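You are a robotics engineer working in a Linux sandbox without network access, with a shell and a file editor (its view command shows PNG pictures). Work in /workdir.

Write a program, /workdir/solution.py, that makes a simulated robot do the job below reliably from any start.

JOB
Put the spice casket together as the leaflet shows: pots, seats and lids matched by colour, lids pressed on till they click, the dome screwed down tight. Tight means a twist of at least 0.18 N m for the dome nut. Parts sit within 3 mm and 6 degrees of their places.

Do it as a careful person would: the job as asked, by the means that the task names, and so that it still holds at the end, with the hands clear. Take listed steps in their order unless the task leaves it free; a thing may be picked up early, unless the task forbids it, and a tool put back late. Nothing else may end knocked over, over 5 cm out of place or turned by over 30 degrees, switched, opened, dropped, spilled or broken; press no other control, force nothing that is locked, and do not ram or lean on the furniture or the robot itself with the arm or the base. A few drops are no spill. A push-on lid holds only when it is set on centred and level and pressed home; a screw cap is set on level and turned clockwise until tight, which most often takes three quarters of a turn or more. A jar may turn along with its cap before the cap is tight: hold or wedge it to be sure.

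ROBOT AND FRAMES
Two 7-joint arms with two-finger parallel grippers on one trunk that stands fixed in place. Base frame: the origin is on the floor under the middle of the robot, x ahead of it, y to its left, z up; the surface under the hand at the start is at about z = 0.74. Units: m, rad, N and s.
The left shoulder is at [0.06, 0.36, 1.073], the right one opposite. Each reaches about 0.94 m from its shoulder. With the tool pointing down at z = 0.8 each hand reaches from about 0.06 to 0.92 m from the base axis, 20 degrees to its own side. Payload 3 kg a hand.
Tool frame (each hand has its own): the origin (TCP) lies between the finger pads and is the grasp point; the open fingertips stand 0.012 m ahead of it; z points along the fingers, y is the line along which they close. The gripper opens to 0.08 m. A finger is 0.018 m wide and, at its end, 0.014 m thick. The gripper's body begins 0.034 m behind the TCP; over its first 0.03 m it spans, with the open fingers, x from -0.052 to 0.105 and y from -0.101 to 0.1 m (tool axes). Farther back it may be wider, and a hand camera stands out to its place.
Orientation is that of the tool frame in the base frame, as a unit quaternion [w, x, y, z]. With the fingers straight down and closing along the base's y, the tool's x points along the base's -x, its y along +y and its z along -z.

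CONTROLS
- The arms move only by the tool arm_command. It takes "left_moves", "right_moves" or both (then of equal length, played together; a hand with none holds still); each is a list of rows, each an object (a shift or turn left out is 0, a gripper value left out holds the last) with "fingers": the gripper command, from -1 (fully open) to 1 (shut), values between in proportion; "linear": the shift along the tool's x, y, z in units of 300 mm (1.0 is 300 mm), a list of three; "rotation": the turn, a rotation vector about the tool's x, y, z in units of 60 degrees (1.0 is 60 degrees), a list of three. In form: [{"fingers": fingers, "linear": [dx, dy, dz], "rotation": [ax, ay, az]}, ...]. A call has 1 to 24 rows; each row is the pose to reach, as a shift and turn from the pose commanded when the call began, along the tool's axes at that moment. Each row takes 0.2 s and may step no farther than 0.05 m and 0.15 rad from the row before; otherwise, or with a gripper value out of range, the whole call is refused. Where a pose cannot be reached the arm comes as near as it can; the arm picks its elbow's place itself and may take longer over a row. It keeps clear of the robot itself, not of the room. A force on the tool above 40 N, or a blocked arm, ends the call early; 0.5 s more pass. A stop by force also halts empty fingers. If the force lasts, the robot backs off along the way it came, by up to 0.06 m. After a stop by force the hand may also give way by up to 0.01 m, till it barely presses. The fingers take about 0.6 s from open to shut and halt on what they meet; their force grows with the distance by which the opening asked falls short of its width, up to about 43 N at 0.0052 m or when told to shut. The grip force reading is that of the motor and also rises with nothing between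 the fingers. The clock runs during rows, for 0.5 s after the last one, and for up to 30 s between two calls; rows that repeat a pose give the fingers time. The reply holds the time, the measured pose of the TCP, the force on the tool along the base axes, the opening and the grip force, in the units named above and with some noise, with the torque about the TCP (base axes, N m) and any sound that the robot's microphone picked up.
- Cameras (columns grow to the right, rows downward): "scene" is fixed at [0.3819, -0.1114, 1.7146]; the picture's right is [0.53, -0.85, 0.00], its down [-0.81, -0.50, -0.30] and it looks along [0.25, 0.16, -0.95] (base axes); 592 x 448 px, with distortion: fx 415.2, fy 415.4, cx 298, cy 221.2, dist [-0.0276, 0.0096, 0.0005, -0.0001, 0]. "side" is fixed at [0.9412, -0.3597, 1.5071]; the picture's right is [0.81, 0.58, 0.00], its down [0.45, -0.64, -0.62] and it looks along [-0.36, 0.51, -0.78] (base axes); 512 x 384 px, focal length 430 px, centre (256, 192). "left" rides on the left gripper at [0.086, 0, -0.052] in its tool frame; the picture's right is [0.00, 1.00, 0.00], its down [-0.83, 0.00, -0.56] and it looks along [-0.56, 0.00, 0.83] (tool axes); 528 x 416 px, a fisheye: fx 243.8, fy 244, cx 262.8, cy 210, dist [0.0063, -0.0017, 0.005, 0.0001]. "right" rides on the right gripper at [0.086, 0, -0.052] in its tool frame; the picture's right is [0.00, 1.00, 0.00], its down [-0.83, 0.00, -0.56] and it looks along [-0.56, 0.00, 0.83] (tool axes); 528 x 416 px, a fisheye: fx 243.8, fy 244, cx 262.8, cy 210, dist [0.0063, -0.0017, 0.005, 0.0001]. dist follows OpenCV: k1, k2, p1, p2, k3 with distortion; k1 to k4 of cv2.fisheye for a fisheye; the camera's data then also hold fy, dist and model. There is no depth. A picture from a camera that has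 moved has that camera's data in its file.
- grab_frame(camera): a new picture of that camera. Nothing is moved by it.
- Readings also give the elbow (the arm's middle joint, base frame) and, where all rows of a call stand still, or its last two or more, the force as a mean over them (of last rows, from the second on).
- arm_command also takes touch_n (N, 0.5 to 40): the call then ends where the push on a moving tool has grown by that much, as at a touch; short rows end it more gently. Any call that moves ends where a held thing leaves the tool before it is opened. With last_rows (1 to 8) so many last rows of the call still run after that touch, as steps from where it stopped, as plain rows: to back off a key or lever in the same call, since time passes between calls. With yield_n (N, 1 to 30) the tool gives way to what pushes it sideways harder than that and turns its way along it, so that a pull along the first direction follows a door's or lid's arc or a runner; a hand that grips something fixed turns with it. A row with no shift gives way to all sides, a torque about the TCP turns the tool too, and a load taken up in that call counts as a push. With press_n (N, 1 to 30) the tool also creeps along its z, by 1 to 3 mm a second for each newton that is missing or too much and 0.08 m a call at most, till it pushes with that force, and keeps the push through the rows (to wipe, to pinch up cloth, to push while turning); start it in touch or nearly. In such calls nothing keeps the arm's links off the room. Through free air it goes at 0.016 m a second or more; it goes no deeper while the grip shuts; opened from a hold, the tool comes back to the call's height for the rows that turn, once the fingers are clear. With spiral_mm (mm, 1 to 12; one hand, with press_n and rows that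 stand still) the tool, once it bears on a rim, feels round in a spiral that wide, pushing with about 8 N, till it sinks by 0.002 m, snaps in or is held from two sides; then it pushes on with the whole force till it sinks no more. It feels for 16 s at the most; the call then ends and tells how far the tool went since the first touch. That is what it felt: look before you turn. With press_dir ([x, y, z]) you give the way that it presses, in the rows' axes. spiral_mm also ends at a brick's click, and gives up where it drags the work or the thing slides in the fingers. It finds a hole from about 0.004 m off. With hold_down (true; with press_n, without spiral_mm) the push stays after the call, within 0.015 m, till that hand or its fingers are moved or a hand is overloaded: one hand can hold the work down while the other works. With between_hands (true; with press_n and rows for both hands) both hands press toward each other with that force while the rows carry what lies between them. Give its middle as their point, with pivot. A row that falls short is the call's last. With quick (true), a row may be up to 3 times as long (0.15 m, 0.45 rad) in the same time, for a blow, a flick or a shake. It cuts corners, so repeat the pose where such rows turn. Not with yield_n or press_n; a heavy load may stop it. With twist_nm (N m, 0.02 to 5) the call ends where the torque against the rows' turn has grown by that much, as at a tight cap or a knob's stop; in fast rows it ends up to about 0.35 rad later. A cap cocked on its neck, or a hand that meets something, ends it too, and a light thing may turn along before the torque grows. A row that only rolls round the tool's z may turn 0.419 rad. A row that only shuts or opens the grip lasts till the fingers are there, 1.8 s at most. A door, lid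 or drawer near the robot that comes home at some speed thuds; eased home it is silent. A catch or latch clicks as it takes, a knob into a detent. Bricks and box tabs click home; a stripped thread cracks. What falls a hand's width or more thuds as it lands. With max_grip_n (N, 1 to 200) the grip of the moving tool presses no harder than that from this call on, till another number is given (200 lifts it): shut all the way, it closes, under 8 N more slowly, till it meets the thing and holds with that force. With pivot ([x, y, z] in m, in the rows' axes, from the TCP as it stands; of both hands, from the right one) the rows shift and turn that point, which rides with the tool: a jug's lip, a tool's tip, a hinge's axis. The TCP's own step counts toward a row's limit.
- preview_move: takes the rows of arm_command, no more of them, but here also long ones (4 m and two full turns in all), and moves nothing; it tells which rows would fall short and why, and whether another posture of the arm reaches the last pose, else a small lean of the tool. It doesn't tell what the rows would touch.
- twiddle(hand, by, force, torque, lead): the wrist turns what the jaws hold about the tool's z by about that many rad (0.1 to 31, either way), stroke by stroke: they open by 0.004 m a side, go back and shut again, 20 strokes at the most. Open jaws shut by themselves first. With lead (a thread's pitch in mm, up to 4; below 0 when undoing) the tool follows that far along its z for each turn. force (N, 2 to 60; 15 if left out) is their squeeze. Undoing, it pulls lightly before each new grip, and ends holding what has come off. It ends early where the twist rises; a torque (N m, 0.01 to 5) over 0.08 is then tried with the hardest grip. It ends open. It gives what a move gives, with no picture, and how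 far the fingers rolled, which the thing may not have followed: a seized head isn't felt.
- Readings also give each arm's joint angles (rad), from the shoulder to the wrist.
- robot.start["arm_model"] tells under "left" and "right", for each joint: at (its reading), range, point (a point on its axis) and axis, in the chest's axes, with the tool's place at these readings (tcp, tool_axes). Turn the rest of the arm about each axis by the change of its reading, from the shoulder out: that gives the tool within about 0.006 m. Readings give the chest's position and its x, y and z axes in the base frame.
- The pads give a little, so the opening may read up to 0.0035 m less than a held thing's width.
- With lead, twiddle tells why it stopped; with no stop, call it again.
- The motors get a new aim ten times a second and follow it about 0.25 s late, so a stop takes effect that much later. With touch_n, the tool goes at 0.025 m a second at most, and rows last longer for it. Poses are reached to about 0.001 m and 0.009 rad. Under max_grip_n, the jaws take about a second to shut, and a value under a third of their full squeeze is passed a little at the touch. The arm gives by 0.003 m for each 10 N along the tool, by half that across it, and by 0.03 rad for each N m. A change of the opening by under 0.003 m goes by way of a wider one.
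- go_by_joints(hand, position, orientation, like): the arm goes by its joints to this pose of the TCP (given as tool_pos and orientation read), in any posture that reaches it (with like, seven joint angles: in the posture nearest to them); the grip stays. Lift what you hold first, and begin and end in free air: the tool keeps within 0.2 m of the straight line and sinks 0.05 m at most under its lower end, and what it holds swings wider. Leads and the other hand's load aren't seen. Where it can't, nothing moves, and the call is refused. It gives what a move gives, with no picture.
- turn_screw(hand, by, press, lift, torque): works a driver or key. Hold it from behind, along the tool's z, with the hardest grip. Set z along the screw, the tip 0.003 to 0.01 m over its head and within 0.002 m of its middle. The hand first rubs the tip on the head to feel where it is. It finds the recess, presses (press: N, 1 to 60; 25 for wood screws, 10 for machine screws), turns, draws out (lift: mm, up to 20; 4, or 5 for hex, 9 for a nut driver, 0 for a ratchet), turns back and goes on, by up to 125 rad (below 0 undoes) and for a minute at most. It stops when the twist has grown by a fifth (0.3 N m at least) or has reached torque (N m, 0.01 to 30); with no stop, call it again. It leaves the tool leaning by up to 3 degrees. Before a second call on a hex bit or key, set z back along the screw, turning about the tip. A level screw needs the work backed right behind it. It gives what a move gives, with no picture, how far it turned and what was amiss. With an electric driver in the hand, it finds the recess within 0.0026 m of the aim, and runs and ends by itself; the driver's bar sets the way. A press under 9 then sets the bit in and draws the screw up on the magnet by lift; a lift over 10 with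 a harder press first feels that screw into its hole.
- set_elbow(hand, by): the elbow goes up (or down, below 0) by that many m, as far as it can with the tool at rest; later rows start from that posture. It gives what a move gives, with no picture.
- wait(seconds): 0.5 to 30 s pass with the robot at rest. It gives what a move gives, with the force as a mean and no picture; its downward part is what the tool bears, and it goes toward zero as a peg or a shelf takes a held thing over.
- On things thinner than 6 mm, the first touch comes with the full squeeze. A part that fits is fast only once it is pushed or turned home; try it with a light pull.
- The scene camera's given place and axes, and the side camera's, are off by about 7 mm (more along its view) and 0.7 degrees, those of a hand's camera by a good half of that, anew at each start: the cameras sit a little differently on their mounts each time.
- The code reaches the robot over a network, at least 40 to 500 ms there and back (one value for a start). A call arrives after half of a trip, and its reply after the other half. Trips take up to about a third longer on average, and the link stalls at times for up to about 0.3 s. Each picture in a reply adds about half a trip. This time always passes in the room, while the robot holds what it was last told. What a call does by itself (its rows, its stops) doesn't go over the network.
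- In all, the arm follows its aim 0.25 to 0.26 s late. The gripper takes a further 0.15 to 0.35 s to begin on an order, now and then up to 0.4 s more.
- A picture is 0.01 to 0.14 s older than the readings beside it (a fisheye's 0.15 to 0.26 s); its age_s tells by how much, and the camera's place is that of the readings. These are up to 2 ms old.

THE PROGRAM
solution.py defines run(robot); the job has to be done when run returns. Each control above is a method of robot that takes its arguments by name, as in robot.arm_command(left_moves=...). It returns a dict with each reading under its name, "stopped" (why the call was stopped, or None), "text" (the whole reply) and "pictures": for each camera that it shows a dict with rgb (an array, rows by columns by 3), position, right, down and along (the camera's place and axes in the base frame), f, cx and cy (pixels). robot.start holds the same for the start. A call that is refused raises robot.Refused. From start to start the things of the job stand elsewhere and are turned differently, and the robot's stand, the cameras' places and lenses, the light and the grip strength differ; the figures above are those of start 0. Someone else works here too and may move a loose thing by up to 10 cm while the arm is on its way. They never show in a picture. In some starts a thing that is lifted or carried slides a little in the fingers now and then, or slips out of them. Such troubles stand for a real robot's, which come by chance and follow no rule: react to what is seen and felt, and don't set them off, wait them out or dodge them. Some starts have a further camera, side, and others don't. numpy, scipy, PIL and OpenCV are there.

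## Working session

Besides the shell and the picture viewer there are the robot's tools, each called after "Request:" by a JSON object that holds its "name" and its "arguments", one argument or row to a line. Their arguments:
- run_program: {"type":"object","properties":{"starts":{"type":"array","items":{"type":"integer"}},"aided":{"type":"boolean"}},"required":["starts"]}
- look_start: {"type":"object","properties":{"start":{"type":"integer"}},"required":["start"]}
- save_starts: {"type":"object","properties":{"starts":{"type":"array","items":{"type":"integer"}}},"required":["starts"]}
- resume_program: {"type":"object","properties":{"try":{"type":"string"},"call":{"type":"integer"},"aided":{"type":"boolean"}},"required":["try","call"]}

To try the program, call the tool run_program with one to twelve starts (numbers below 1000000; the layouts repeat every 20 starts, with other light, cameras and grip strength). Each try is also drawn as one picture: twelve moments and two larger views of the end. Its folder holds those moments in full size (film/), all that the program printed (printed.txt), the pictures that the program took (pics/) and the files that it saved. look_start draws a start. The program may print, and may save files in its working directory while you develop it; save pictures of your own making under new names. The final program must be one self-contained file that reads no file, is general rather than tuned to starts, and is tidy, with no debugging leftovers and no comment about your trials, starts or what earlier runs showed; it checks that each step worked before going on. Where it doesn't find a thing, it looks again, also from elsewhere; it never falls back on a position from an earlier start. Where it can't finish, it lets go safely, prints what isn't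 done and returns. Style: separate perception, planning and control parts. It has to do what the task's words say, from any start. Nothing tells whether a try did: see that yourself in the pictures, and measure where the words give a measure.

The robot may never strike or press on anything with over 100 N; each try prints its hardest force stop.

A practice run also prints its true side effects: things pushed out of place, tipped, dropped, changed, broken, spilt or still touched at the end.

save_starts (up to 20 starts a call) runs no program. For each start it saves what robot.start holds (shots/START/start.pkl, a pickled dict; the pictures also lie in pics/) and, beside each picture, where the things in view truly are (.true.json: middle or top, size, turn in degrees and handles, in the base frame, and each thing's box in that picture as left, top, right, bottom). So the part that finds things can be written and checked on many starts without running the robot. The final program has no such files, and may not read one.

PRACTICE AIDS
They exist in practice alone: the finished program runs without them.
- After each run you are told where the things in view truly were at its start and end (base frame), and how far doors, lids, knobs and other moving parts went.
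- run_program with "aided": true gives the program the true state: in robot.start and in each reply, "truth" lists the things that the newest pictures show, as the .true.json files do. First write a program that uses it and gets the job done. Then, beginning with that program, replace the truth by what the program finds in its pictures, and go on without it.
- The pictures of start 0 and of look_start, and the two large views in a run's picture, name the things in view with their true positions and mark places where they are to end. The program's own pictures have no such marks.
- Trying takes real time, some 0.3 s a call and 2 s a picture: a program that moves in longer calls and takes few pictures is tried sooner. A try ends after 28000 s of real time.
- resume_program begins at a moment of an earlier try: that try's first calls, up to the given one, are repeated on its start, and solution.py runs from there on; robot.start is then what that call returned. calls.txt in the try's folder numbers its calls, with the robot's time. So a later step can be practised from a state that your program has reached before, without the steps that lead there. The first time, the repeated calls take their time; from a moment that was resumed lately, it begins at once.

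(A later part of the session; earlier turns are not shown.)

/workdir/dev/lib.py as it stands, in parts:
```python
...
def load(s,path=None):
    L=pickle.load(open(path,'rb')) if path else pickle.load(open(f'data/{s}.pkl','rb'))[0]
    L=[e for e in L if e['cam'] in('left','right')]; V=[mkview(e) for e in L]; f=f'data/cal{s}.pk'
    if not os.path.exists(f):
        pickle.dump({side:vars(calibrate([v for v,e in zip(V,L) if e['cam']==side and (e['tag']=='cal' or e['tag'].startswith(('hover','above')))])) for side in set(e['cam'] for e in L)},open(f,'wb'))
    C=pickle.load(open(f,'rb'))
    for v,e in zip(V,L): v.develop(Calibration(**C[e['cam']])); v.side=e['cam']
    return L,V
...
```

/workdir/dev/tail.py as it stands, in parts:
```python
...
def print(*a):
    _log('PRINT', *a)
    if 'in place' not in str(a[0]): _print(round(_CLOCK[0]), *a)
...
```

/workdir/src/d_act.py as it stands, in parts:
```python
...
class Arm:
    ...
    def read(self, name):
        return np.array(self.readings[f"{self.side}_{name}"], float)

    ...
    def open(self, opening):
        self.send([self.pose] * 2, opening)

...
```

```bash
cd /workdir; grep -A14 'SEE blue pot \[469.3' runs/019_start95/log.txt | cut -c1-420; grep -B8 -A3 'cannot be put in' runs/018_start82/log.txt | cut -c1-330;  grep -B8 -A3 'cannot be put in' runs/018_start96/log.txt | cut -c1-330
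```

```text
 518.5 SEE blue pot [469.3 115.8 758.7] tilt 0.0 sup 0.73 | err [ 0.3 -0.2 -0.3] true tilt 0 (#79)
 520.1   #80 l 3r [-0.6  0.7 28. ] [0 0 0]  -> [473.1 115.5 802. ] F [0.5, 0.8, 0.3] Tz 0.04 w 56.9 0.2 q [ 2.2  0.9  0.7 -0.1] 
 521.9   #81 l 6r [ 0.5  0.1 27.7] [0 0 0] {'touch_n': 5.0} -> [469.5 116.2 774.4] F [-0.6, -0.4, 0.6] Tz -0.02 w 56.9 0.1 q [ 2.3  1.   0.7 -0.1] 
 523.9   #82 l 2r [0. 0. 0.] [0 0 0] {'max_grip_n': 200.0} -> [469.4 116.1 774.6] F [-0.1, 0.7, 0.1] Tz -0.02 w 43.1 42.8 q [ 2.3  1.   0.7 -0.1] 
 523.9   #83 preview_move left hand would fall short: row 21, 22, 23, 24 (row 21: joint 3, 7 at its end (1 is at the shoulder); short by 0.004 m and 0.07 rad; another posture of the arm reaches the last pose)
 523.9 PRINT trouble: the blue pot cannot be put in with this grip
 523.9 ASIDE
 526.5   #85 l 5r [ 32.1  -3.  -21.3] [0 0 0]  -> [439.5 114.  799.9] F [0.7, 0.6, -0.1] Tz 0.02 w 43.1 42.8 q [ 2.2  0.9  0.7 -0.1] 
 527.5   #87 picture 18
 527.5 GRIP blue pot [439.6 113.8 784. ] tilt 0.3 sup 0.84 | err [-0.4 -0.2  0. ] true tilt 0 (#87) moved [ 0. -0.  0.] [-0. -0. -0.] foot [-4.1 -0.  34.8] pitch 6.9
 529.1   #88 l 2r [-2.  -0.8 13.2] [0 0 0]  -> [440.5 112.8 786.2] F [0.2, -1.0, -0.8] Tz -0.01 w 43.1 43.1 q [ 2.3  0.9  0.7 -0.1] 
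 530.9   #89 l 9r [-3.1 -0.1 25.8] [0 0 0] {'touch_n': 4.0} -> [440.3 113.1 774.4] F [0.7, 1.1, 0.9] Tz 0.03 w 43.1 43.1 q [ 2.3  1.   0.7 -0.1]  STOP the force on the tool changed by as much as was asked; the c
 532.3   #90 l 2r [0. 0. 0.] [0 0 0]  -> [440.7 112.2 774.3] F [0.6, -0.4, -0.9] Tz 0.01 w 57.1 0.0 q [ 2.3  1.   0.7 -0.1] 
 533.3   #91 l 2r [  3.6   0.1 -29.8] [0 0 0]  -> [439.9 112.2 803.6] F [0.5, -0.4, -0.2] Tz -0.01 w 57.1 0.0 q [ 2.2  0.9  0.7 -0.1] 
 534.3   #92 l 2r [  3.    0.  -24.8] [0 0 0]  -> [440.6 112.2 828.7] F [0.2, 0.2, 0.0] Tz -0.01 w 57.1 0.0 q [ 2.1  0.8  0.7 -0. ] 
 221.3 TAKE green pot left cost 4.3 direct True pitch -0.12 z [ 0.9 -0.7 -9.9] cpu 69
 227.8   #150 l 24r [-111.4 -182.    22.5] [-26  -4 154]  -> [572.4 -14.3 848.1] F [0.8, -0.3, -1.4] Tz 0.0 w 57.0 0.0 q [ 0.8 -0.8  0.8 -2.4] 
 229.0   #151 l 3r [-1.  17.   7.2] [-1  2 14]  -> [564.6 -30.4 840.2] F [0.4, 0.4, -0.6] Tz 0.02 w 57.0 0.0 q [ 0.8 -0.9  0.7 -2.6] 
 230.0   #153 picture 26
 230.0 SEE green pot [569.3 -33.1 770.7] tilt 0.0 sup 0.74 | err [-0.7  0.9 -0.3] true tilt 0 (#153)
 231.6   #154 l 3r [-1.2 -0.7 26.1] [0 0 0]  -> [566.8 -30.4 814.4] F [-0.5, 0.0, 0.1] Tz -0.04 w 57.0 0.2 q [ 0.8 -0.9  0.7 -2.6] 
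 233.3   #155 l 6r [ 0.2  0.6 28.2] [0 0 0] {'touch_n': 5.0} -> [569.3 -33.5 786.4] F [-0.5, 0.2, -0.1] Tz 0.03 w 57.0 0.2 q [ 0.8 -1.   0.7 -2.5] 
 235.2   #156 l 2r [0. 0. 0.] [0 0 0] {'max_grip_n': 200.0} -> [569.4 -33.4 786.4] F [-0.9, 0.7, 0.4] Tz 0.03 w 42.9 33.9 q [ 0.8 -1.   0.7 -2.5] 
 235.2 PRINT trouble: the green pot cannot be put in with this grip
 235.2 ASIDE
 238.0   #158 l 9r [-57.5 103.3 -20.1] [0 0 0]  -> [458.  -78.3 798.7] F [-0.7, 0.6, -0.1] Tz 0.0 w 42.9 34.4 q [ 0.8 -1.   0.6 -2.3] 
 239.1   #160 picture 27
 686.1 SEE blue lid [ 799.6 -181.3  762.8] tilt 0.0 sup 0.77 | err [-0.4  0.7 -0.2] true tilt 0 (#437)
 687.7   #438 r 3r [-1.3  1.  26. ] [0 0 0]  -> [ 795.1 -178.2  806.2] F [0.2, 0.5, 0.1] Tz 0.0 w 25.9 0.0 q [-2.1 -1.4  1.2 -1.5] 
 688.8   #439 r 2r [-0.5 -1.   1.1] [0 0 0]  -> [ 795.2 -177.   804.7] F [0.3, 0.2, -0.4] Tz 0.0 w 25.9 0.0 q [-2.1 -1.4  1.2 -1.5] 
 690.6   #440 r 6r [ 0.7 -0.  27.8] [0 0 0] {'touch_n': 5.0} -> [ 799.7 -181.6  777.4] F [-0.3, 0.0, 0.2] Tz 0.02 w 25.9 0.0 q [-2.1 -1.4  1.2 -1.6] 
 691.8   #441 r 2r [0. 0. 0.] [0 0 0] {'max_grip_n': 200.0} -> [ 799.8 -180.7  777.3] F [-0.5, 0.1, 0.2] Tz -0.01 w 12.8 30.8 q [-2.1 -1.4  1.2 -1.6] 
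 691.8   #442 preview_move right hand would fall short: row 14, 15, 16, 17, 18, 19, 20, 21, 22, 23, 24 (row 14: joint 1 at its end (1 is at the shoulder); short by 0.018 m and 0.035 rad; another posture of the arm reaches the last pose)
 691.8   #443 preview_move right hand would fall short: row 16, 17, 18, 19, 20, 21, 22, 23 (row 16: joint 1, 2 at its end (1 is at the shoulder); short by 0.02 m and 0.052 rad; another posture of the arm reaches the last pose)
 691.8   #444 preview_move right hand would fall short: row 11, 12, 13, 14, 15, 16, 17, 18, 19, 20, 21, 22, 23, 24 (row 11: joint 1, 2 at its end (1 is at the shoulder); short by 0.012 m and 0.017 rad; another posture of the arm reaches the last pose)
 691.8 PRINT trouble: the blue lid cannot be put in with this grip
 691.8 ASIDE
 696.8   #446 r 15r [-177.7   22.9  -60.5] [0 0 0]  -> [650.8 -65.6 801.4] F [-0.5, 0.3, -0.5] Tz 0.03 w 32.9 0.1 q [-2.  -1.4  1.2 -1.1] 
 696.8 DROP blue lid
```

```bash
cd /workdir; python - <<'EOF'
import pickle,numpy as np,glob
np.set_printoptions(suppress=True,precision=2,linewidth=200)
s=pickle.load(open(glob.glob('shots/*/start.pkl')[0],'rb')); m=s['arm_model']['left']
for k in m: print(k,np.array(m[k]).round(3).tolist())
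print(s['arm_model']['right']['range'])
for d in ('019_start95','018_start92'):
    L=pickle.load(open(f'runs/{d}/log.pkl','rb')); print(d)
    for i,e in list(enumerate(L))[:60 if d[2]=='8' else 20:1 if d[2]=='9' else 3]:
        r=e['read']; c=e['cam']; print(i,c,np.array(r[c+'_joint angles']),'elbow',np.array(r[c+'_elbow']),'tcp',np.array(r[c+'_tool_pos']))
EOF
cat runs/01[3-8]*/log.txt | grep 'would fall short' | sed 's/.*(row [0-9]*: //; s/short by.*rad//' | sort | uniq -c | sort -rn | head -20
```

```text
at [0.615, -0.23, 0.113, 2.34, 0.03, 1.03, 0.711]
range [[-2.862, 2.862], [-1.728, 1.728], [-2.862, 2.862], [0.105, 3.037], [-2.862, 2.862], [-0.576, 3.124], [-3.648, 2.077]]
point [[0.06, 0.36, 0.0], [0.06, 0.36, 0.0], [0.001, 0.402, 0.308], [0.061, 0.348, 0.326], [0.341, 0.104, 0.2], [0.341, 0.104, 0.2], [0.408, 0.046, 0.093]]
axis [[0.0, 0.0, -1.0], [0.577, 0.816, 0.0], [0.186, -0.132, -0.974], [0.663, 0.748, 0.026], [-0.65, 0.559, 0.514], [0.652, 0.758, 0.0], [-0.0, 0.0, 1.0]]
     58 joint 2, 7 at its end (1 is at the shoulder); ; another posture of the arm reaches the last pose)
     29 the arm is stretched;  about the base axes)
      6 joint 7 at its end (1 is at the shoulder); ; another posture of the arm reaches the last pose)
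      2 joint 1, 2 at its end (1 is at the shoulder); ; another posture of the arm reaches the last pose)
      1 joint 1 at its end (1 is at the shoulder); ; another posture of the arm reaches the last pose)Traceback (most recent call last):
  File "<stdin>", line 4, in <module>
numpy._core._exceptions._UFuncOutputCastingError: Cannot cast ufunc 'multiply' output from dtype('float64') to dtype('bool') with casting rule 'same_kind'
```

```bash
cd /workdir; python - <<'EOF'
import pickle,numpy as np,glob
np.set_printoptions(suppress=True,precision=2,linewidth=200)
for d in ('019_start95','018_start92'):
    L=pickle.load(open(f'runs/{d}/log.pkl','rb')); print(d)
    for i,e in list(enumerate(L))[:54 if d[2]=='8' else 20:1 if d[2]=='9' else 4]:
        r=e['read']; c=e['cam']; print(i,c,np.array(r[c+'_joint angles']),'elbow',np.array(r[c+'_elbow']),'tcp',np.array(r[c+'_tool_pos']))
for f in sorted(glob.glob('runs/01[5-8]*/log.pkl')):
    L=pickle.load(open(f,'rb')); o=[]
    for c in ('left','right'):
        q=np.array([e['read'][c+'_joint angles'] for e in L if e['cam']==c]); o.append(f'{c[0]} |q1| {np.abs(q[:,0]).max():.1f} q2 {q[:,1].min():.1f}..{q[:,1].max():.1f} |q3| {np.abs(q[:,2]).max():.1f}')
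    print(f[5:16],*o, open(f.replace('.pkl','.txt')).read().count('another posture'))
EOF
```

```text
019_start95
0 left [-0.42 -0.03  0.81  2.03  0.14  1.41  0.35] elbow [0.13 0.32 1.39] tcp [0.5  0.15 1.08]
1 left [-0.39  0.38  0.78  2.12  0.42  0.75  1.33] elbow [0.24 0.37 1.35] tcp [0.58 0.09 0.94]
2 left [-0.06  0.29  0.31  2.19 -0.71  0.59  1.57] elbow [0.23 0.35 1.35] tcp [0.63 0.23 0.91]
3 left [-0.65  0.33  0.41  2.04  0.12  1.29  0.41] elbow [0.22 0.44 1.35] tcp [0.54 0.44 0.92]
4 left [-0.47 -0.24  0.98  2.79  0.04  0.33  0.83] elbow [0.06 0.28 1.39] tcp [0.44 0.2  0.91]
5 left [-0.5   0.5   0.87  2.   -0.53  1.42 -0.05] elbow [0.27 0.4  1.32] tcp [0.54 0.25 0.91]
6 left [-1.35  0.69  1.17  2.04 -0.44  0.99 -1.76] elbow [0.19 0.56 1.29] tcp [0.61 0.47 0.92]
7 left [-0.97  0.7   1.2   2.14 -0.41  0.81 -1.45] elbow [0.25 0.51 1.29] tcp [0.6  0.21 0.91]
8 left [-0.84  0.22  1.07  2.22 -0.94  0.84 -1.33] elbow [0.19 0.39 1.38] tcp [0.62 0.3  0.98]
9 right [0.03 0.72 0.78 1.72 0.06 0.66 1.86] elbow [ 0.31 -0.29  1.27] tcp [0.58 0.13 0.94]
10 right [ 0.33  0.56  0.33  1.75 -0.68  0.9   1.81] elbow [ 0.27 -0.26  1.3 ] tcp [ 0.63 -0.    0.91]
11 right [-0.45  0.32  0.63  2.12  0.25  1.12  0.74] elbow [ 0.23 -0.39  1.35] tcp [ 0.54 -0.21  0.92]
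12 right [ 0.21  0.27  0.64  2.26 -0.66  0.67  1.7 ] elbow [ 0.19 -0.28  1.36] tcp [0.44 0.03 0.91]
13 right [ 0.07  0.77  0.71  1.52 -0.43  1.6   0.2 ] elbow [ 0.32 -0.29  1.26] tcp [ 0.54 -0.03  0.91]
14 right [-1.    0.65  1.19  2.13 -0.42  0.81 -1.39] elbow [ 0.24 -0.5   1.3 ] tcp [ 0.61 -0.25  0.92]
15 right [-0.36  0.82  1.02  1.84 -0.47  0.79 -1.09] elbow [ 0.33 -0.39  1.26] tcp [0.6  0.02 0.91]
16 right [-0.12  0.49  0.82  1.84 -0.95  1.18 -1.07] elbow [ 0.27 -0.32  1.33] tcp [ 0.62 -0.07  0.98]
17 left [-1.58 -0.56  2.15  2.33  0.82  0.78 -0.05] elbow [0.13 0.15 1.32] tcp [0.48 0.12 0.83]
18 left [-1.56 -0.57  2.22  2.41  0.91  0.69 -0.09] elbow [0.12 0.15 1.31] tcp [0.44 0.11 0.8 ]
19 left [-1.46 -0.52  2.1   2.42  0.82  0.73 -0.03] elbow [0.11 0.16 1.33] tcp [0.44 0.11 0.83]
018_start92
0 left [ 0.18 -0.02  0.22  2.03  0.12  1.41  0.36] elbow [0.13 0.33 1.39] tcp [0.5  0.15 1.08]
4 left [ 0.19  0.05  0.04  2.55 -0.41  0.36  0.95] elbow [0.15 0.33 1.39] tcp [0.54 0.24 0.91]
8 left [-0.07  0.34  0.18  1.93 -0.76  0.75 -1.58] elbow [0.24 0.36 1.34] tcp [0.72 0.34 0.98]
12 right [ 0.76  0.45  0.02  1.91 -0.35  0.7   1.39] elbow [ 0.21 -0.21  1.32] tcp [0.54 0.08 0.91]
16 right [ 0.45  0.7   0.2   1.33 -0.68  1.2  -1.31] elbow [ 0.29 -0.23  1.26] tcp [ 0.72 -0.02  0.98]
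20 right [ 0.56  0.9   0.49  1.33 -0.33  0.85 -0.55] elbow [ 0.29 -0.17  1.21] tcp [0.52 0.26 0.89]
24 left [ 0.15  0.66  0.54  1.81 -0.45  0.8  -0.13] elbow [0.3  0.28 1.28] tcp [ 0.58 -0.03  0.86]
28 left [-0.15  0.27  0.46  2.24 -0.26  0.79 -0.39] elbow [0.22 0.35 1.36] tcp [0.56 0.21 0.89]
32 left [-0.35 -0.06  0.68  2.75 -0.53  0.33 -1.73] elbow [0.12 0.33 1.4 ] tcp [0.45 0.22 0.88]
36 left [ 0.3   0.67  0.22  1.76 -0.21  0.73  0.63] elbow [0.3  0.26 1.27] tcp [0.64 0.04 0.83]
40 left [-0.26  0.91  0.71  1.57 -0.68  0.96 -2.2 ] elbow [0.35 0.38 1.22] tcp [0.71 0.15 0.83]
44 left [-0.25  0.29  0.46  2.37 -0.26  0.53 -0.17] elbow [0.23 0.36 1.35] tcp [0.55 0.24 0.85]
48 left [-1.8  -0.17  2.09  2.5   0.27  0.57  1.38] elbow [0.15 0.28 1.38] tcp [0.51 0.24 0.89]
52 left [-2.67 -0.92  2.26  1.22  0.69  1.31  0.28] elbow [0.34 0.29 1.22] tcp [0.8  0.41 0.98]
015_start67 l |q1| 0.8 q2 -0.0..1.1 |q3| 1.0 r |q1| 0.8 q2 0.5..0.9 |q3| 0.5 0
015_start68 l |q1| 0.6 q2 -0.0..1.1 |q3| 0.9 r |q1| 1.3 q2 0.3..1.1 |q3| 0.8 0
015_start69 l |q1| 1.4 q2 -0.1..0.9 |q3| 0.6 r |q1| 0.9 q2 0.2..1.1 |q3| 1.0 0
015_start70 l |q1| 0.5 q2 -0.0..1.1 |q3| 1.0 r |q1| 0.6 q2 0.3..1.0 |q3| 0.6 0
015_start71 l |q1| 0.5 q2 -0.0..0.6 |q3| 0.4 r |q1| 0.7 q2 0.3..1.1 |q3| 1.0 0
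015_start72 l |q1| 0.6 q2 -0.0..0.6 |q3| 0.5 r |q1| 0.9 q2 0.5..0.9 |q3| 0.5 0
016_start73 l |q1| 0.9 q2 -0.1..0.9 |q3| 0.7 r |q1| 0.7 q2 0.1..1.2 |q3| 1.2 0
016_start74 l |q1| 0.5 q2 -0.0..1.0 |q3| 0.8 r |q1| 0.7 q2 0.2..0.9 |q3| 0.6 0
016_start75 l |q1| 2.0 q2 -1.1..1.1 |q3| 2.4 r |q1| 0.8 q2 0.2..1.0 |q3| 0.7 0
016_start76 l |q1| 1.0 q2 -0.0..1.0 |q3| 0.8 r |q1| 0.6 q2 0.2..1.2 |q3| 1.0 0
016_start77 l |q1| 0.6 q2 -0.1..0.8 |q3| 1.0 r |q1| 0.8 q2 0.1..1.0 |q3| 0.8 0
016_start78 l |q1| 2.5 q2 -1.0..0.9 |q3| 2.5 r |q1| 0.8 q2 0.3..1.2 |q3| 0.8 0
016_start79 l |q1| 0.9 q2 -0.0..0.9 |q3| 0.8 r |q1| 0.8 q2 0.2..1.0 |q3| 1.0 0
016_start80 l |q1| 0.8 q2 -0.0..1.1 |q3| 1.0 r |q1| 0.7 q2 0.3..0.9 |q3| 0.6 0
016_start81 l |q1| 1.1 q2 -0.5..0.9 |q3| 0.6 r |q1| 0.7 q2 0.0..0.9 |q3| 0.8 0
016_start86 l |q1| 1.3 q2 -0.0..0.9 |q3| 1.0 r |q1| 0.7 q2 -0.0..1.0 |q3| 0.9 0
016_start87 l |q1| 2.3 q2 -1.1..1.2 |q3| 2.5 r |q1| 0.8 q2 0.5..1.0 |q3| 0.5 0
016_start92 l |q1| 0.6 q2 -0.0..0.6 |q3| 0.5 r |q1| 0.9 q2 0.5..1.0 |q3| 0.5 0
017_start74 l |q1| 0.8 q2 -0.0..1.0 |q3| 1.2 r |q1| 1.1 q2 0.2..1.0 |q3| 0.5 0
017_start82 l |q1| 2.3 q2 -1.3..1.0 |q3| 2.6 r |q1| 0.8 q2 0.4..1.3 |q3| 1.1 0
017_start83 l |q1| 1.0 q2 -0.0..1.0 |q3| 1.3 r |q1| 2.4 q2 -1.1..0.9 |q3| 2.5 0
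017_start84 l |q1| 1.2 q2 -0.0..0.8 |q3| 0.7 r |q1| 0.9 q2 0.1..1.1 |q3| 1.2 0
017_start85 l |q1| 0.6 q2 -0.1..0.4 |q3| 0.4 r |q1| 1.0 q2 0.1..1.0 |q3| 0.9 0
017_start88 l |q1| 1.0 q2 -0.5..1.0 |q3| 1.1 r |q1| 1.3 q2 0.3..1.1 |q3| 0.7 0
017_start89 l |q1| 1.5 q2 -0.1..0.9 |q3| 1.0 r |q1| 0.7 q2 0.2..1.1 |q3| 1.1 0
017_start90 l |q1| 1.0 q2 -0.0..1.2 |q3| 0.7 r |q1| 0.9 q2 0.4..1.1 |q3| 0.7 0
017_start91 l |q1| 1.7 q2 -0.1..1.0 |q3| 1.1 r |q1| 1.4 q2 0.3..1.1 |q3| 0.8 0
017_start92 l |q1| 2.8 q2 -1.3..1.1 |q3| 2.4 r |q1| 1.0 q2 0.5..1.1 |q3| 1.0 0
018_start82 l |q1| 1.9 q2 -1.3..1.1 |q3| 2.1 r |q1| 0.8 q2 0.4..1.2 |q3| 0.9 0
018_start85 l |q1| 1.0 q2 -0.1..1.0 |q3| 1.5 r |q1| 2.0 q2 -1.2..1.2 |q3| 2.5 0
018_start88 l |q1| 1.1 q2 -0.5..1.1 |q3| 1.2 r |q1| 2.8 q2 -1.4..0.9 |q3| 2.2 0
018_start92 l |q1| 2.9 q2 -1.5..1.1 |q3| 2.5 r |q1| 0.8 q2 0.2..1.0 |q3| 1.0 0
018_start93 l |q1| 0.9 q2 -0.1..1.0 |q3| 0.6 r |q1| 1.0 q2 0.2..1.1 |q3| 1.2 0
018_start94 l |q1| 1.2 q2 -0.0..1.1 |q3| 1.0 r |q1| 0.7 q2 0.2..0.9 |q3| 0.8 0
018_start95 l |q1| 1.0 q2 -0.1..0.9 |q3| 1.1 r |q1| 0.7 q2 0.2..0.9 |q3| 0.7 0
018_start96 l |q1| 1.3 q2 -0.0..1.0 |q3| 1.0 r |q1| 2.9 q2 -1.4..1.0 |q3| 2.0 3
018_start97 l |q1| 0.8 q2 -0.3..1.0 |q3| 0.9 r |q1| 0.8 q2 0.1..1.0 |q3| 0.9 0
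018_start98 l |q1| 1.2 q2 -0.2..0.9 |q3| 1.4 r |q1| 0.8 q2 0.3..1.2 |q3| 0.9 0
```

```bash
cd /workdir && ls && cat mk.sh && wc -l src/*.py dev/tail.py && cat src/c_plan.py
```

```text
data
dev
mk.sh
mont.py
pics
pr.sh
runs
sheet.py
shots
solution.py
src
src_bak_ctx
start0
tab.py
v
#!/bin/bash
cd /workdir
if [ "$1" = final ]; then cat src/*.py > solution.py; else cat src/*.py dev/tail.py | sed "s/^#OPTS/_PRESET = 0; _DROP = {}; _DROPFROM = 0; _OFFSET = 0; _MAXCLOCK = 2500; _MAXPICS = 170; $1/" > solution.py; fi
python -m py_compile solution.py && wc -l solution.py; rm -rf __pycache__
   274 src/a_head.py
   338 src/b_see.py
   188 src/b_sef.py
   184 src/b_seg.py
   386 src/c_plan.py
   563 src/d_act.py
    91 dev/tail.py
  2024 total


# ======================================================================================
# Planning
# ======================================================================================

@dataclass(frozen=True)
class Handling:
    """How one kind of part is held and put in. Heights count from its foot or from its place in the casket."""
    tip_levels: tuple       # how far down a standing part the fingertips go: as a rule, and where room is short
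    width: float            # the part's width there
    rights_from: float      # the tilt from which it drops back onto its foot
    pitches: tuple = ()     # the angles between hand and part at which it can be put in
    lookout: tuple = ()     # where the dish lies in the tool's frame when the camera sees both it and the part
    entry: float = 0        # the height at which a part that is off centre meets an edge
    bearing: float = 0      # the height at which a centred part first bears
    waist: float = 0        # where a toppled part is held across its whole width
    end_hold: float = 0     # how far from its axis a toppled part is held by its ends


HANDLING = {"pot": Handling((0.022, 0.028), 0.0437, 0.6, (-0.12, -0.25, 0.25, 0.35), (0.04, 0, 0.16), 0.007, 0, 0.022, 0.018),
            "lid": Handling((0.012, 0.015), 0.0132, 1.0, (0, -0.2, 0.2, 0.35), (0.04, 0, 0.15), 0.007, 0.002, 0.007),
            "nut": Handling((0.004, 0.0137), 0.0275, 0.4, (0,), (0.005, 0, 0.17), 0.011, 0.0078, 0.012, 0.005),
            "dome": Handling((0.075,), 0.0292, 0.3, (0,), (0.125, 0, 0.215), 0.029, 0),
            "dish": Handling((0.076,), 0.0078, 0.1)}
GRASP_PITCHES = (0, 0.12, -0.12, 0.2, -0.2, 0.25, -0.25, 0.35, -0.35, 0.55, -0.55)
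MOST_PITCH = (-0.9, 0.5)    # of a hand near the floor: camera up, camera down
YAWS = np.arange(0, 2 * np.pi, np.pi / 24)
LEEWAY = 0.013              # how much wider than a part the fingers open
FLOOR_GAP = 0.04            # how high the hand travels over bare floor: a small part may have been put there
HOVER = 0.055               # how far back from a grasp the hand stops to look
RELAY_COST = 4.0            # of putting a part down on the way and taking it up again
TOUCHING = 20.0             # the cost of a pose in which the hand may brush something


def turning(a, b):
    """The angle between the attitudes of two poses."""
    return np.arccos(np.clip(((a.axes * b.axes).sum((-1, -2)) - 1) / 2, -1, 1))


def near(a, b):
    return (turning(a, b) < 0.2) & (np.linalg.norm(a.place - b.place, axis=-1) < 0.025)


class Reach:
    """What one arm can get to, from its link lengths and from the poses that it has refused."""
    WRIST_BACK, WRIST_ASIDE, UPPER_ARM, FOREARM, FOREARM_KINK = 0.207, 0.088, 0.327, 0.393, 0.211
    MOST_STRETCH = 0.705

    def __init__(self, side, start):
        model = start["arm_model"][side]
        self.shoulder = start["chest position"] + np.array(model["point"][0]) @ np.array(start["chest axes"])
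        self.least_bend, self.roll_range = model["range"][5][0], model["range"][6]
        self.sign = -1 if side == "left" else 1
        self.refused = []

    def posture(self, pose):
        """The distance from shoulder to wrist, the wrist's bend and the last joint's angle from its middle."""
        z = pose.axes[..., 2]
        out = pose.place - self.WRIST_BACK * z - self.shoulder
        aside = unit(out - (out * z).sum(-1, keepdims=True) * z)
        wrist = out - self.WRIST_ASIDE * aside
        stretch = np.linalg.norm(wrist, axis=-1)
        cosine = (stretch ** 2 + self.FOREARM ** 2 - self.UPPER_ARM ** 2) / (2 * stretch * self.FOREARM)
        forearm = np.arcsin(wrist[..., 2] / stretch) - np.arccos(np.clip(cosine, -1, 1)) - self.FOREARM_KINK
        bend = forearm - np.arctan2(z[..., 2], (z * heading(bearing(wrist))).sum(-1))
        roll = self.sign * np.arctan2((aside * pose.axes[..., 1]).sum(-1), -(aside * pose.axes[..., 0]).sum(-1))
        return stretch, bend, wrap(roll - np.mean(self.roll_range))

    def strain(self, pose):
        """0 for an easy pose, a few for one near the arm's limits, infinite beyond them."""
        stretch, bend, roll = self.posture(pose)
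        spare_roll = np.ptp(self.roll_range) / 2 - np.abs(roll)
        possible = (stretch < self.MOST_STRETCH) & (stretch > 0.2) & (bend > self.least_bend) & (spare_roll > -0.15)
        for refused in self.refused:
            possible &= ~near(pose, refused)
        strain = ramp(stretch, 0.66, self.MOST_STRETCH) ** 2 + ramp(bend, 0.25, -0.5) + 3 * ramp(spare_roll, 0.4, -0.15) ** 2
        return np.where(possible, strain, np.inf)

    def within(self, pose):
        """The pose, drawn toward the shoulder until the arm reaches it."""
        while self.posture(pose)[0] > 0.68:
            pose = Pose(pose.place - 0.01 * heading(bearing(pose.place - self.shoulder)), pose.axes)
        return pose

    def twist(self, start, goal):
        """The turn about the tool's z from start to goal that keeps the last joint within its range."""
        rest = (swing(start.axes[:, 2], goal.axes[:, 2]) @ start.axes).T @ goal.axes
        shortest = np.arctan2(rest[1, 0], rest[0, 0])
        wanted = self.sign * (self.posture(goal)[2] - self.posture(start)[2])
        return shortest + 2 * np.pi * np.round((wanted - shortest) / (2 * np.pi))


def line(start, goal, twist=None, step=0.04, turn_step=0.12):
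    """Poses along the straight way from start to goal, the start left out."""
    lean = swing(start.axes[:, 2], goal.axes[:, 2])
    if twist is None:
        twist = rotvec((lean @ start.axes).T @ goal.axes)[2]
    lean, way = rotvec(lean), goal.place - start.place
    count = int(np.ceil(max(np.linalg.norm(way) / step, np.hypot(twist, np.linalg.norm(lean)) / turn_step, 1)))
    return [Pose(start.place + share * way, turn(share * lean) @ start.axes @ turn(share * twist * UP))
            for share in np.arange(1, count + 1) / count]


def box_points(box, step=0.012):
    """A lattice of points that fills a box."""
    sides = [np.linspace(low, high, 2 + int((high - low) / step)) for low, high in zip(*box)]
    return np.stack(np.meshgrid(*sides), -1).reshape(-1, 3)


def gaps(pose, boxes, points, board):
    """How far each box stays from the nearest of the points (0.02 at most), and from the floor."""
    low, high = boxes[:, 0, :, None].astype(np.float32), boxes[:, 1, :, None].astype(np.float32)
    local = (pose.axes.T @ points.T - (pose.place @ pose.axes)[:, None]).astype(np.float32)
    local = local.compress(((local > low.min(0) - 0.02) & (local < high.max(0) + 0.02)).all(0), axis=1)
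    beside = np.maximum(low - local, local - high).max(1).min(1, initial=0.02)
    corners = np.stack([boxes[:, corner, (0, 1, 2)] for corner in np.ndindex(2, 2, 2)]) @ pose.axes.T + pose.place
    return beside, (corners[..., 2] - board.floor(corners)).min()


def risk(beside, above):
    return 2 * np.exp(-beside / 0.003).sum() + TOUCHING * (beside.min() < 0.002) if above > 0.0015 else np.inf


def around(thing, points):
    """Those of the points that a hand at this thing can come near."""
    return points[np.linalg.norm(points - thing.middle, axis=1) < 0.25]


def top_grip(name, pitch, shallow=False):
    """The grip that results from taking a standing part at this pitch."""
    thing = Thing(name)
    handling = HANDLING[thing.kind]
    thing.span = handling.width
    height = handling.tip_levels[-1 if shallow else 0] + 0.012 * np.cos(pitch) + 0.009 * abs(np.sin(pitch))
    return Pose(UP * height, hand_axes(0.0, pitch)).grip_on(thing)


def waist_grip(name, pitch):
    """The grip across a part's whole width, with the hand at any angle to its axis."""
    thing = Thing(name)
    thing.span = 2 * thing.radius
    return Pose(UP * HANDLING[thing.kind].waist, hand_axes(0.0, pitch)).shifted([0, 0, -0.005]).grip_on(thing)


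def end_grips(name):
    """The grips on both ends of a part that lies on its side, good only for taking it elsewhere."""
    thing = Thing(name)
    thing.span = thing.height
    beside = HANDLING[thing.kind].end_hold * np.array([-1.0, 0, 0])
    return [Pose(thing.middle + beside, turn([0, -np.pi / 2, 0]) @ hand_axes(yaw, 0)).grip_on(thing)
            for yaw in (-np.pi / 2, np.pi / 2)]


def wall_grip(name):
    """The pinch on a pot's wall with one finger inside, good for lifting it out of a crowded dish."""
    thing = Thing(name)
    thing.span = 0.0045
    return Pose(np.array([0, 0.0197, 0.039]), hand_axes(0.0, 0)).grip_on(thing)


def pitch_of(grip):
    """The hand's pitch at which the held part is upright."""
    return np.arctan2(-grip.axis[0], 1e-6 - grip.axis[2])


def righting_cost(grip, pitch):
    """The cost of letting the part go with the hand at this pitch, which may leave it tilted or toppled."""
    tilt = angle_between(hand_axes(0.0, pitch) @ grip.axis, UP)
    return 3 * tilt + RELAY_COST * (tilt > HANDLING[grip.kind].rights_from)


def moved_with(pose, old, new):
    """The pose, carried along by the least motion that takes a thing from old to new."""
    turned = pose.turned(swing(old.axis, new.axis), old.middle)
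    return Pose(turned.place + new.middle - old.middle, turned.axes)


def poses_holding(grip, thing, yaws=YAWS):
    """The tool's poses that bring the gripped part to where `thing` is, turned by each of the yaws."""
    axes = thing.axes @ turn(np.multiply.outer(yaws, UP)) @ grip.axes.T
    return Pose(thing.foot - axes @ grip.foot, axes)


def hover_of(pose):
    return pose.shifted([0, 0, -HOVER])


def lookout_of(pose, kind, dish):
    return Pose(dish.foot - pose.axes @ HANDLING[kind].lookout, pose.axes)


@dataclass
class Choice:
    cost: float = np.inf
    side: str = None
    pose: Pose = None
    grip: Thing = None
    direct: bool = False        # whether the part can go into the casket without being put down


class Planner:
    """Chooses arms, grasps, resting places and ways from what the scene holds."""

    def __init__(self, scene, reaches):
        self.scene, self.reaches = scene, reaches

    def _best(self, poses, stopover, opening, points, extra=0, limit=np.inf):
        """For each arm, the cheapest pose under the limit; it also has to reach the stopover that goes with it."""
        lean = np.arccos(np.clip(-poses.axes[:, 2, 2], -1, 1))
        base = extra + np.where(lean < 1, lean, np.inf)
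        boxes, risks, best = np.r_[finger_boxes(opening), BODY_BOXES], {}, {}
        for side, reach in self.reaches.items():
            cost = base + np.maximum(reach.strain(poses), reach.strain(stopover))
            best[side] = Choice(side=side)
            for i in np.argsort(cost):
                if cost[i] >= min(best[side].cost, limit):
                    break
                pose = Pose(poses.place[i], poses.axes[i])
                if i not in risks:
                    risks[i] = risk(*gaps(pose, boxes, points, self.scene.board))
                if cost[i] + risks[i] < best[side].cost:
                    best[side] = Choice(cost[i] + risks[i], side, pose)
        return best

    def placings(self, grip, points=None, extra=0, near=None):
        """For each arm, the best pose for putting a part into the casket with this grip."""
        home = self.scene.home_of(grip.name)
        poses = poses_holding(grip, home)
        if near:
            extra = extra + 0.3 * np.sqrt(turning(poses, near))
        points = around(home, self.scene.obstacles(without=grip.name) if points is None else points)
        lookouts = lookout_of(poses, grip.kind, self.scene.loose["dish"])
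        return self._best(poses, lookouts, grip.span + LEEWAY, points, extra)

    def grasp(self, thing, active_side, spot=None):
        """The best way to take a thing, with an eye to how it then gets into the casket or to the given spot."""
        name, points, handling = thing.name, self.scene.obstacles(without=thing.name), HANDLING[thing.kind]
        pitches = handling.pitches if name in self.scene.due() else ()
        placings = {pitch: self.placings(top_grip(name, pitch), points, abs(pitch)) for pitch in pitches}
        relay = RELAY_COST + min((c.cost for by_side in placings.values() for c in by_side.values()), default=0)
        grips = [(top_grip(name, pitch), placings.get(pitch), 0) for pitch in GRASP_PITCHES]
        grips += [(top_grip(name, pitch, shallow=True), None, 2) for pitch in GRASP_PITCHES]
        if thing.kind == "pot" and self.scene.over_dish(thing):
            grips.append((wall_grip(name), None, 3))
        if handling.waist and thing.tilt > 0.5:
            grips += [(waist_grip(name, pitch), None, 0) for pitch in np.arange(-3.1, 3.2, 0.1)]
            grips += [(grip, None, 0) for grip in end_grips(name) if handling.end_hold]
        points, best = around(thing, points), Choice()
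        for grip, placing, weakness in grips:
            poses = poses_holding(grip, thing)
            stopover = poses_holding(grip, spot) if spot else hover_of(poses)
            detour = relay + weakness + righting_cost(grip, np.clip(pitch_of(grip), *MOST_PITCH))
            onward = {side: min(placing[side].cost if placing else np.inf, detour) for side in self.reaches}
            limit = best.cost - min(onward.values())
            for side, take in self._best(poses, stopover, grip.span + LEEWAY, points, limit=limit).items():
                cost = take.cost + onward[side] + 0.3 * (side != active_side)
                if cost < best.cost and take.cost < TOUCHING:
                    best = Choice(cost, side, take.pose, grip, onward[side] < detour)
        return best

    def clearing(self, names, active_side):
        """The grasp on the nearest small part that may be what keeps the hand from one of these."""
        scene = self.scene
        movable = [thing for thing in scene.loose.values() if thing.radius < 0.03 and thing.name not in names]
        movable += [scene.home_of(pot) for pot, lid in zip(POTS, LIDS) if pot in scene.fitted and lid not in scene.fitted]

        def distance(thing):
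            return min(apart(thing, scene.loose[name]) for name in names)

        choices = (self.grasp(thing, active_side) for thing in sorted(movable, key=distance) if distance(thing) < 0.085)
        return next((choice for choice in choices if choice.pose), Choice())

    def _floor_spots(self, thing, margin, step):
        """Level spots for the thing on or near the board, and how far each is from everything else."""
        board = self.scene.board
        spots = board.surroundings(0.10, step).reshape(-1, 3)
        depth = board.depth(spots)
        spots = spots[(depth > margin) | (depth < -thing.radius - 0.003)]
        points = self.scene.obstacles(without=thing.name)
        points = points[points[:, 2] > TABLE + BOARD_THICKNESS + 0.001]
        return spots, cKDTree(points[:, :2]).query(spots[:, :2])[0] - thing.radius

    def resting_place(self, side, grip, now):
        """Where this arm can let go of the part it holds, upright if possible and easy to take on to the casket."""
        spots, room = self._floor_spots(grip, grip.radius + 0.012, 0.01)
        beside_edge = np.minimum(np.abs(self.scene.board.depth(spots)) - grip.radius, 0.03)
        taker = side
        if "dish" in self.scene.loose:
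            usual = top_grip(grip.name, HANDLING[grip.kind].pitches[0])
            taker = min(self.placings(usual).values(), key=lambda choice: choice.cost).side
        own, takers = (self.reaches[s].posture(Pose(spots + UP * 0.03, hand_axes(0.0, 0)))[0] for s in (side, taker))
        cost = (4 * ramp(room, 0.09, 0) ** 2 + ramp(beside_edge, 0.03, 0) + 1.5 * np.linalg.norm(spots - now.place, axis=1)
                + ramp(own, 0.66, 0.76) + 8 * ramp(takers, 0.65, 0.72) + np.where(room < 0.012, np.inf, 0))
        pitches = np.clip(pitch_of(grip), *MOST_PITCH) * np.linspace(1, 0.5, 6)
        axes = np.concatenate([hand_axes(YAWS, pitch) for pitch in pitches])
        extra = np.repeat([righting_cost(grip, pitch) for pitch in pitches], len(YAWS))
        underside = axes @ grip.middle * [1, 1, 0] + UP * (axes[:, 2] @ grip.surface(0.005).T).min(1)[:, None]
        points, best = self.scene.obstacles(), Choice()
        for i in np.argsort(cost)[:80:8]:
            poses = Pose(spots[i] - underside, axes)
            choice = self._best(poses, poses.raised(HOVER), grip.span + LEEWAY, around(grip.at(spots[i]), points),
                                extra + cost[i] + 0.1 * turning(poses, now), best.cost)[side]
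            best = min(best, choice, key=lambda c: c.cost)
        return best

    def _served(self, dish, clearance):
        """Whether an arm gets to all seats of a dish standing here, with room for the hand at the empty ones."""
        rim = Pose(dish.foot + UP * 0.04 + SEAT_CIRCLE * heading(YAWS), hand_axes(0.0, 0))
        if not any(reach.posture(rim)[0].max() < reach.MOST_STRETCH - 0.005 for reach in self.reaches.values()):
            return False
        for pot in set(POTS) - set(self.scene.fitted):
            grip = top_grip(pot, HANDLING["pot"].pitches[0])
            home = grip.at(dish.point(home_offset(pot)), dish.axes)
            pose, = poses_holding(grip, home, [SEAT_ANGLE[grip.colour]]).each()
            if gaps(pose, BODY_BOXES, self.scene.clutter, self.scene.board)[0].min() < clearance:
                return False
        return True

    def dish_spot(self):
        """The nearest place where the dish stands level and firm and can be worked at."""
        dish = self.scene.loose["dish"]
        firm = dish.tilt < 0.03 and not -dish.radius / 2 < self.scene.board.depth(dish.foot) < 0.030
        if firm and self._served(dish, 0.003) or "dome" in self.scene.fitted:
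            return dish
        spots, room = self._floor_spots(dish, 0.038, 0.004)
        spots = spots[room > 0.004]
        spots = spots[np.argsort(np.linalg.norm((spots - dish.foot)[:, :2], axis=1))]
        return next((moved for moved in map(dish.upright, spots) if self._served(moved, 0.012)), dish)

    def viewpoint(self, side, target, distance, unlike):
        """A pose from which this arm's camera looks at the target from another side than the poses in `unlike`."""
        axes = np.concatenate([hand_axes(YAWS, pitch) for pitch in (-0.3, 0, 0.3)])
        poses = Pose(target - axes @ (CAMERA_ALONG * distance + CAMERA_PLACE), axes)
        sights = unit([target - pose.shifted(CAMERA_PLACE).place for pose in unlike])
        apart = np.arccos(np.clip(axes @ CAMERA_ALONG @ sights.T, -1, 1)).min(1)
        return self._best(poses, poses, FULL_OPENING, self.scene.obstacles(), 4 * np.abs(apart - 0.7))[side]

    def _skyline(self, points):
        """The height above which a point of the hand passes well clear of everything, at each of these places."""
        def cells(places):
            return tuple(np.moveaxis(np.clip((places[..., :2] + 1.5) / 0.005, 0, 599).astype(int), -1, 0))

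        obstacles, tops = self.scene.obstacles(), np.zeros((600, 600))
        np.maximum.at(tops, cells(obstacles), obstacles[:, 2] + 0.012)
        return np.maximum(ndimage.maximum_filter(tops, 7)[cells(points)], self.scene.board.floor(points) + FLOOR_GAP)

    def way(self, side, start, goal, opening, grip=None):
        """The straight way, raised where it has to be. A part is carried slowly and no higher than need be."""
        step = 0.02 if grip else 0.035
        poses = [start] + line(start, goal, self.reaches[side].twist(start, goal), step)
        hand = np.vstack([box_points(box) for box in (*finger_boxes(opening), *BODY_BOXES)] + ([grip.surface()] if grip else []))
        points = np.array([pose.place + hand @ pose.axes.T for pose in poses])
        heights = np.array([pose.place[2] for pose in poses])
        clear = heights + (self._skyline(points) - points[..., 2]).max(1)
        clear = np.maximum(clear, heights.min() if grip else heights)
        clear = np.minimum(np.maximum.accumulate(clear), np.maximum.accumulate(clear[::-1])[::-1])      # no dips
        rises = ndimage.maximum_filter1d(clear, 3) - heights
        corners = [start] + [pose.raised(rise) for pose, rise in zip(poses, rises)] + [goal]
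        return [pose for a, b in zip(corners, corners[1:]) for pose in line(a, b, step=0.04, turn_step=0.13)]


PARK = (0.40, 0.50, 1.08)
OVERVIEWS = [(0.50, 0.15, 1.08, 0.0, -0.3), (0.45, 0.35, 1.12, 0.0, 0.0), (0.45, -0.05, 1.12, 0.0, 0.0)]
SURVEY = [(-0.04, -0.18, 0.20, 1.3, -0.55), (0.01, -0.04, 0.17, 0.75, 0.35), (-0.08, 0.17, 0.18, 0.7, -0.55),
          (-0.18, -0.08, 0.17, 0.35, 0.25), (-0.08, -0.02, 0.17, -0.7, -0.55), (-0.01, 0.20, 0.18, -1.8, 0.3),
          (-0.02, -0.06, 0.17, -1.9, 0.35), (0.0, 0.02, 0.24, -2.2, -0.5)]
SURVEY_ASIDE = {"left": 0.10, "right": -0.22}


def sided_pose(side, x, y, z, yaw=0.0, pitch=0.0):
    """A pose given for the left hand; the right hand gets its mirror image."""
    mirror = 1 if side == "left" else -1
    return Pose(np.array([x, mirror * y, z]), hand_axes(mirror * yaw, pitch))


def survey_poses(side, reach, board):
    """Poses over this arm's end of the board that look at it from many sides."""
    centre = board.centre + [0, SURVEY_ASIDE[side], 0]
    poses = [sided_pose(side, *row) for row in SURVEY]
    return [reach.within(Pose(centre + pose.place, pose.axes)) for pose in poses]


def wide_targets(side, board):
    """Points before and behind this arm's end of the board, to be looked at from high up."""
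    return board.centre + np.array([[-0.17, 0.25, 0], [0.17, 0.25, 0]]) * [1, 1 if side == "left" else -1, 1]
```

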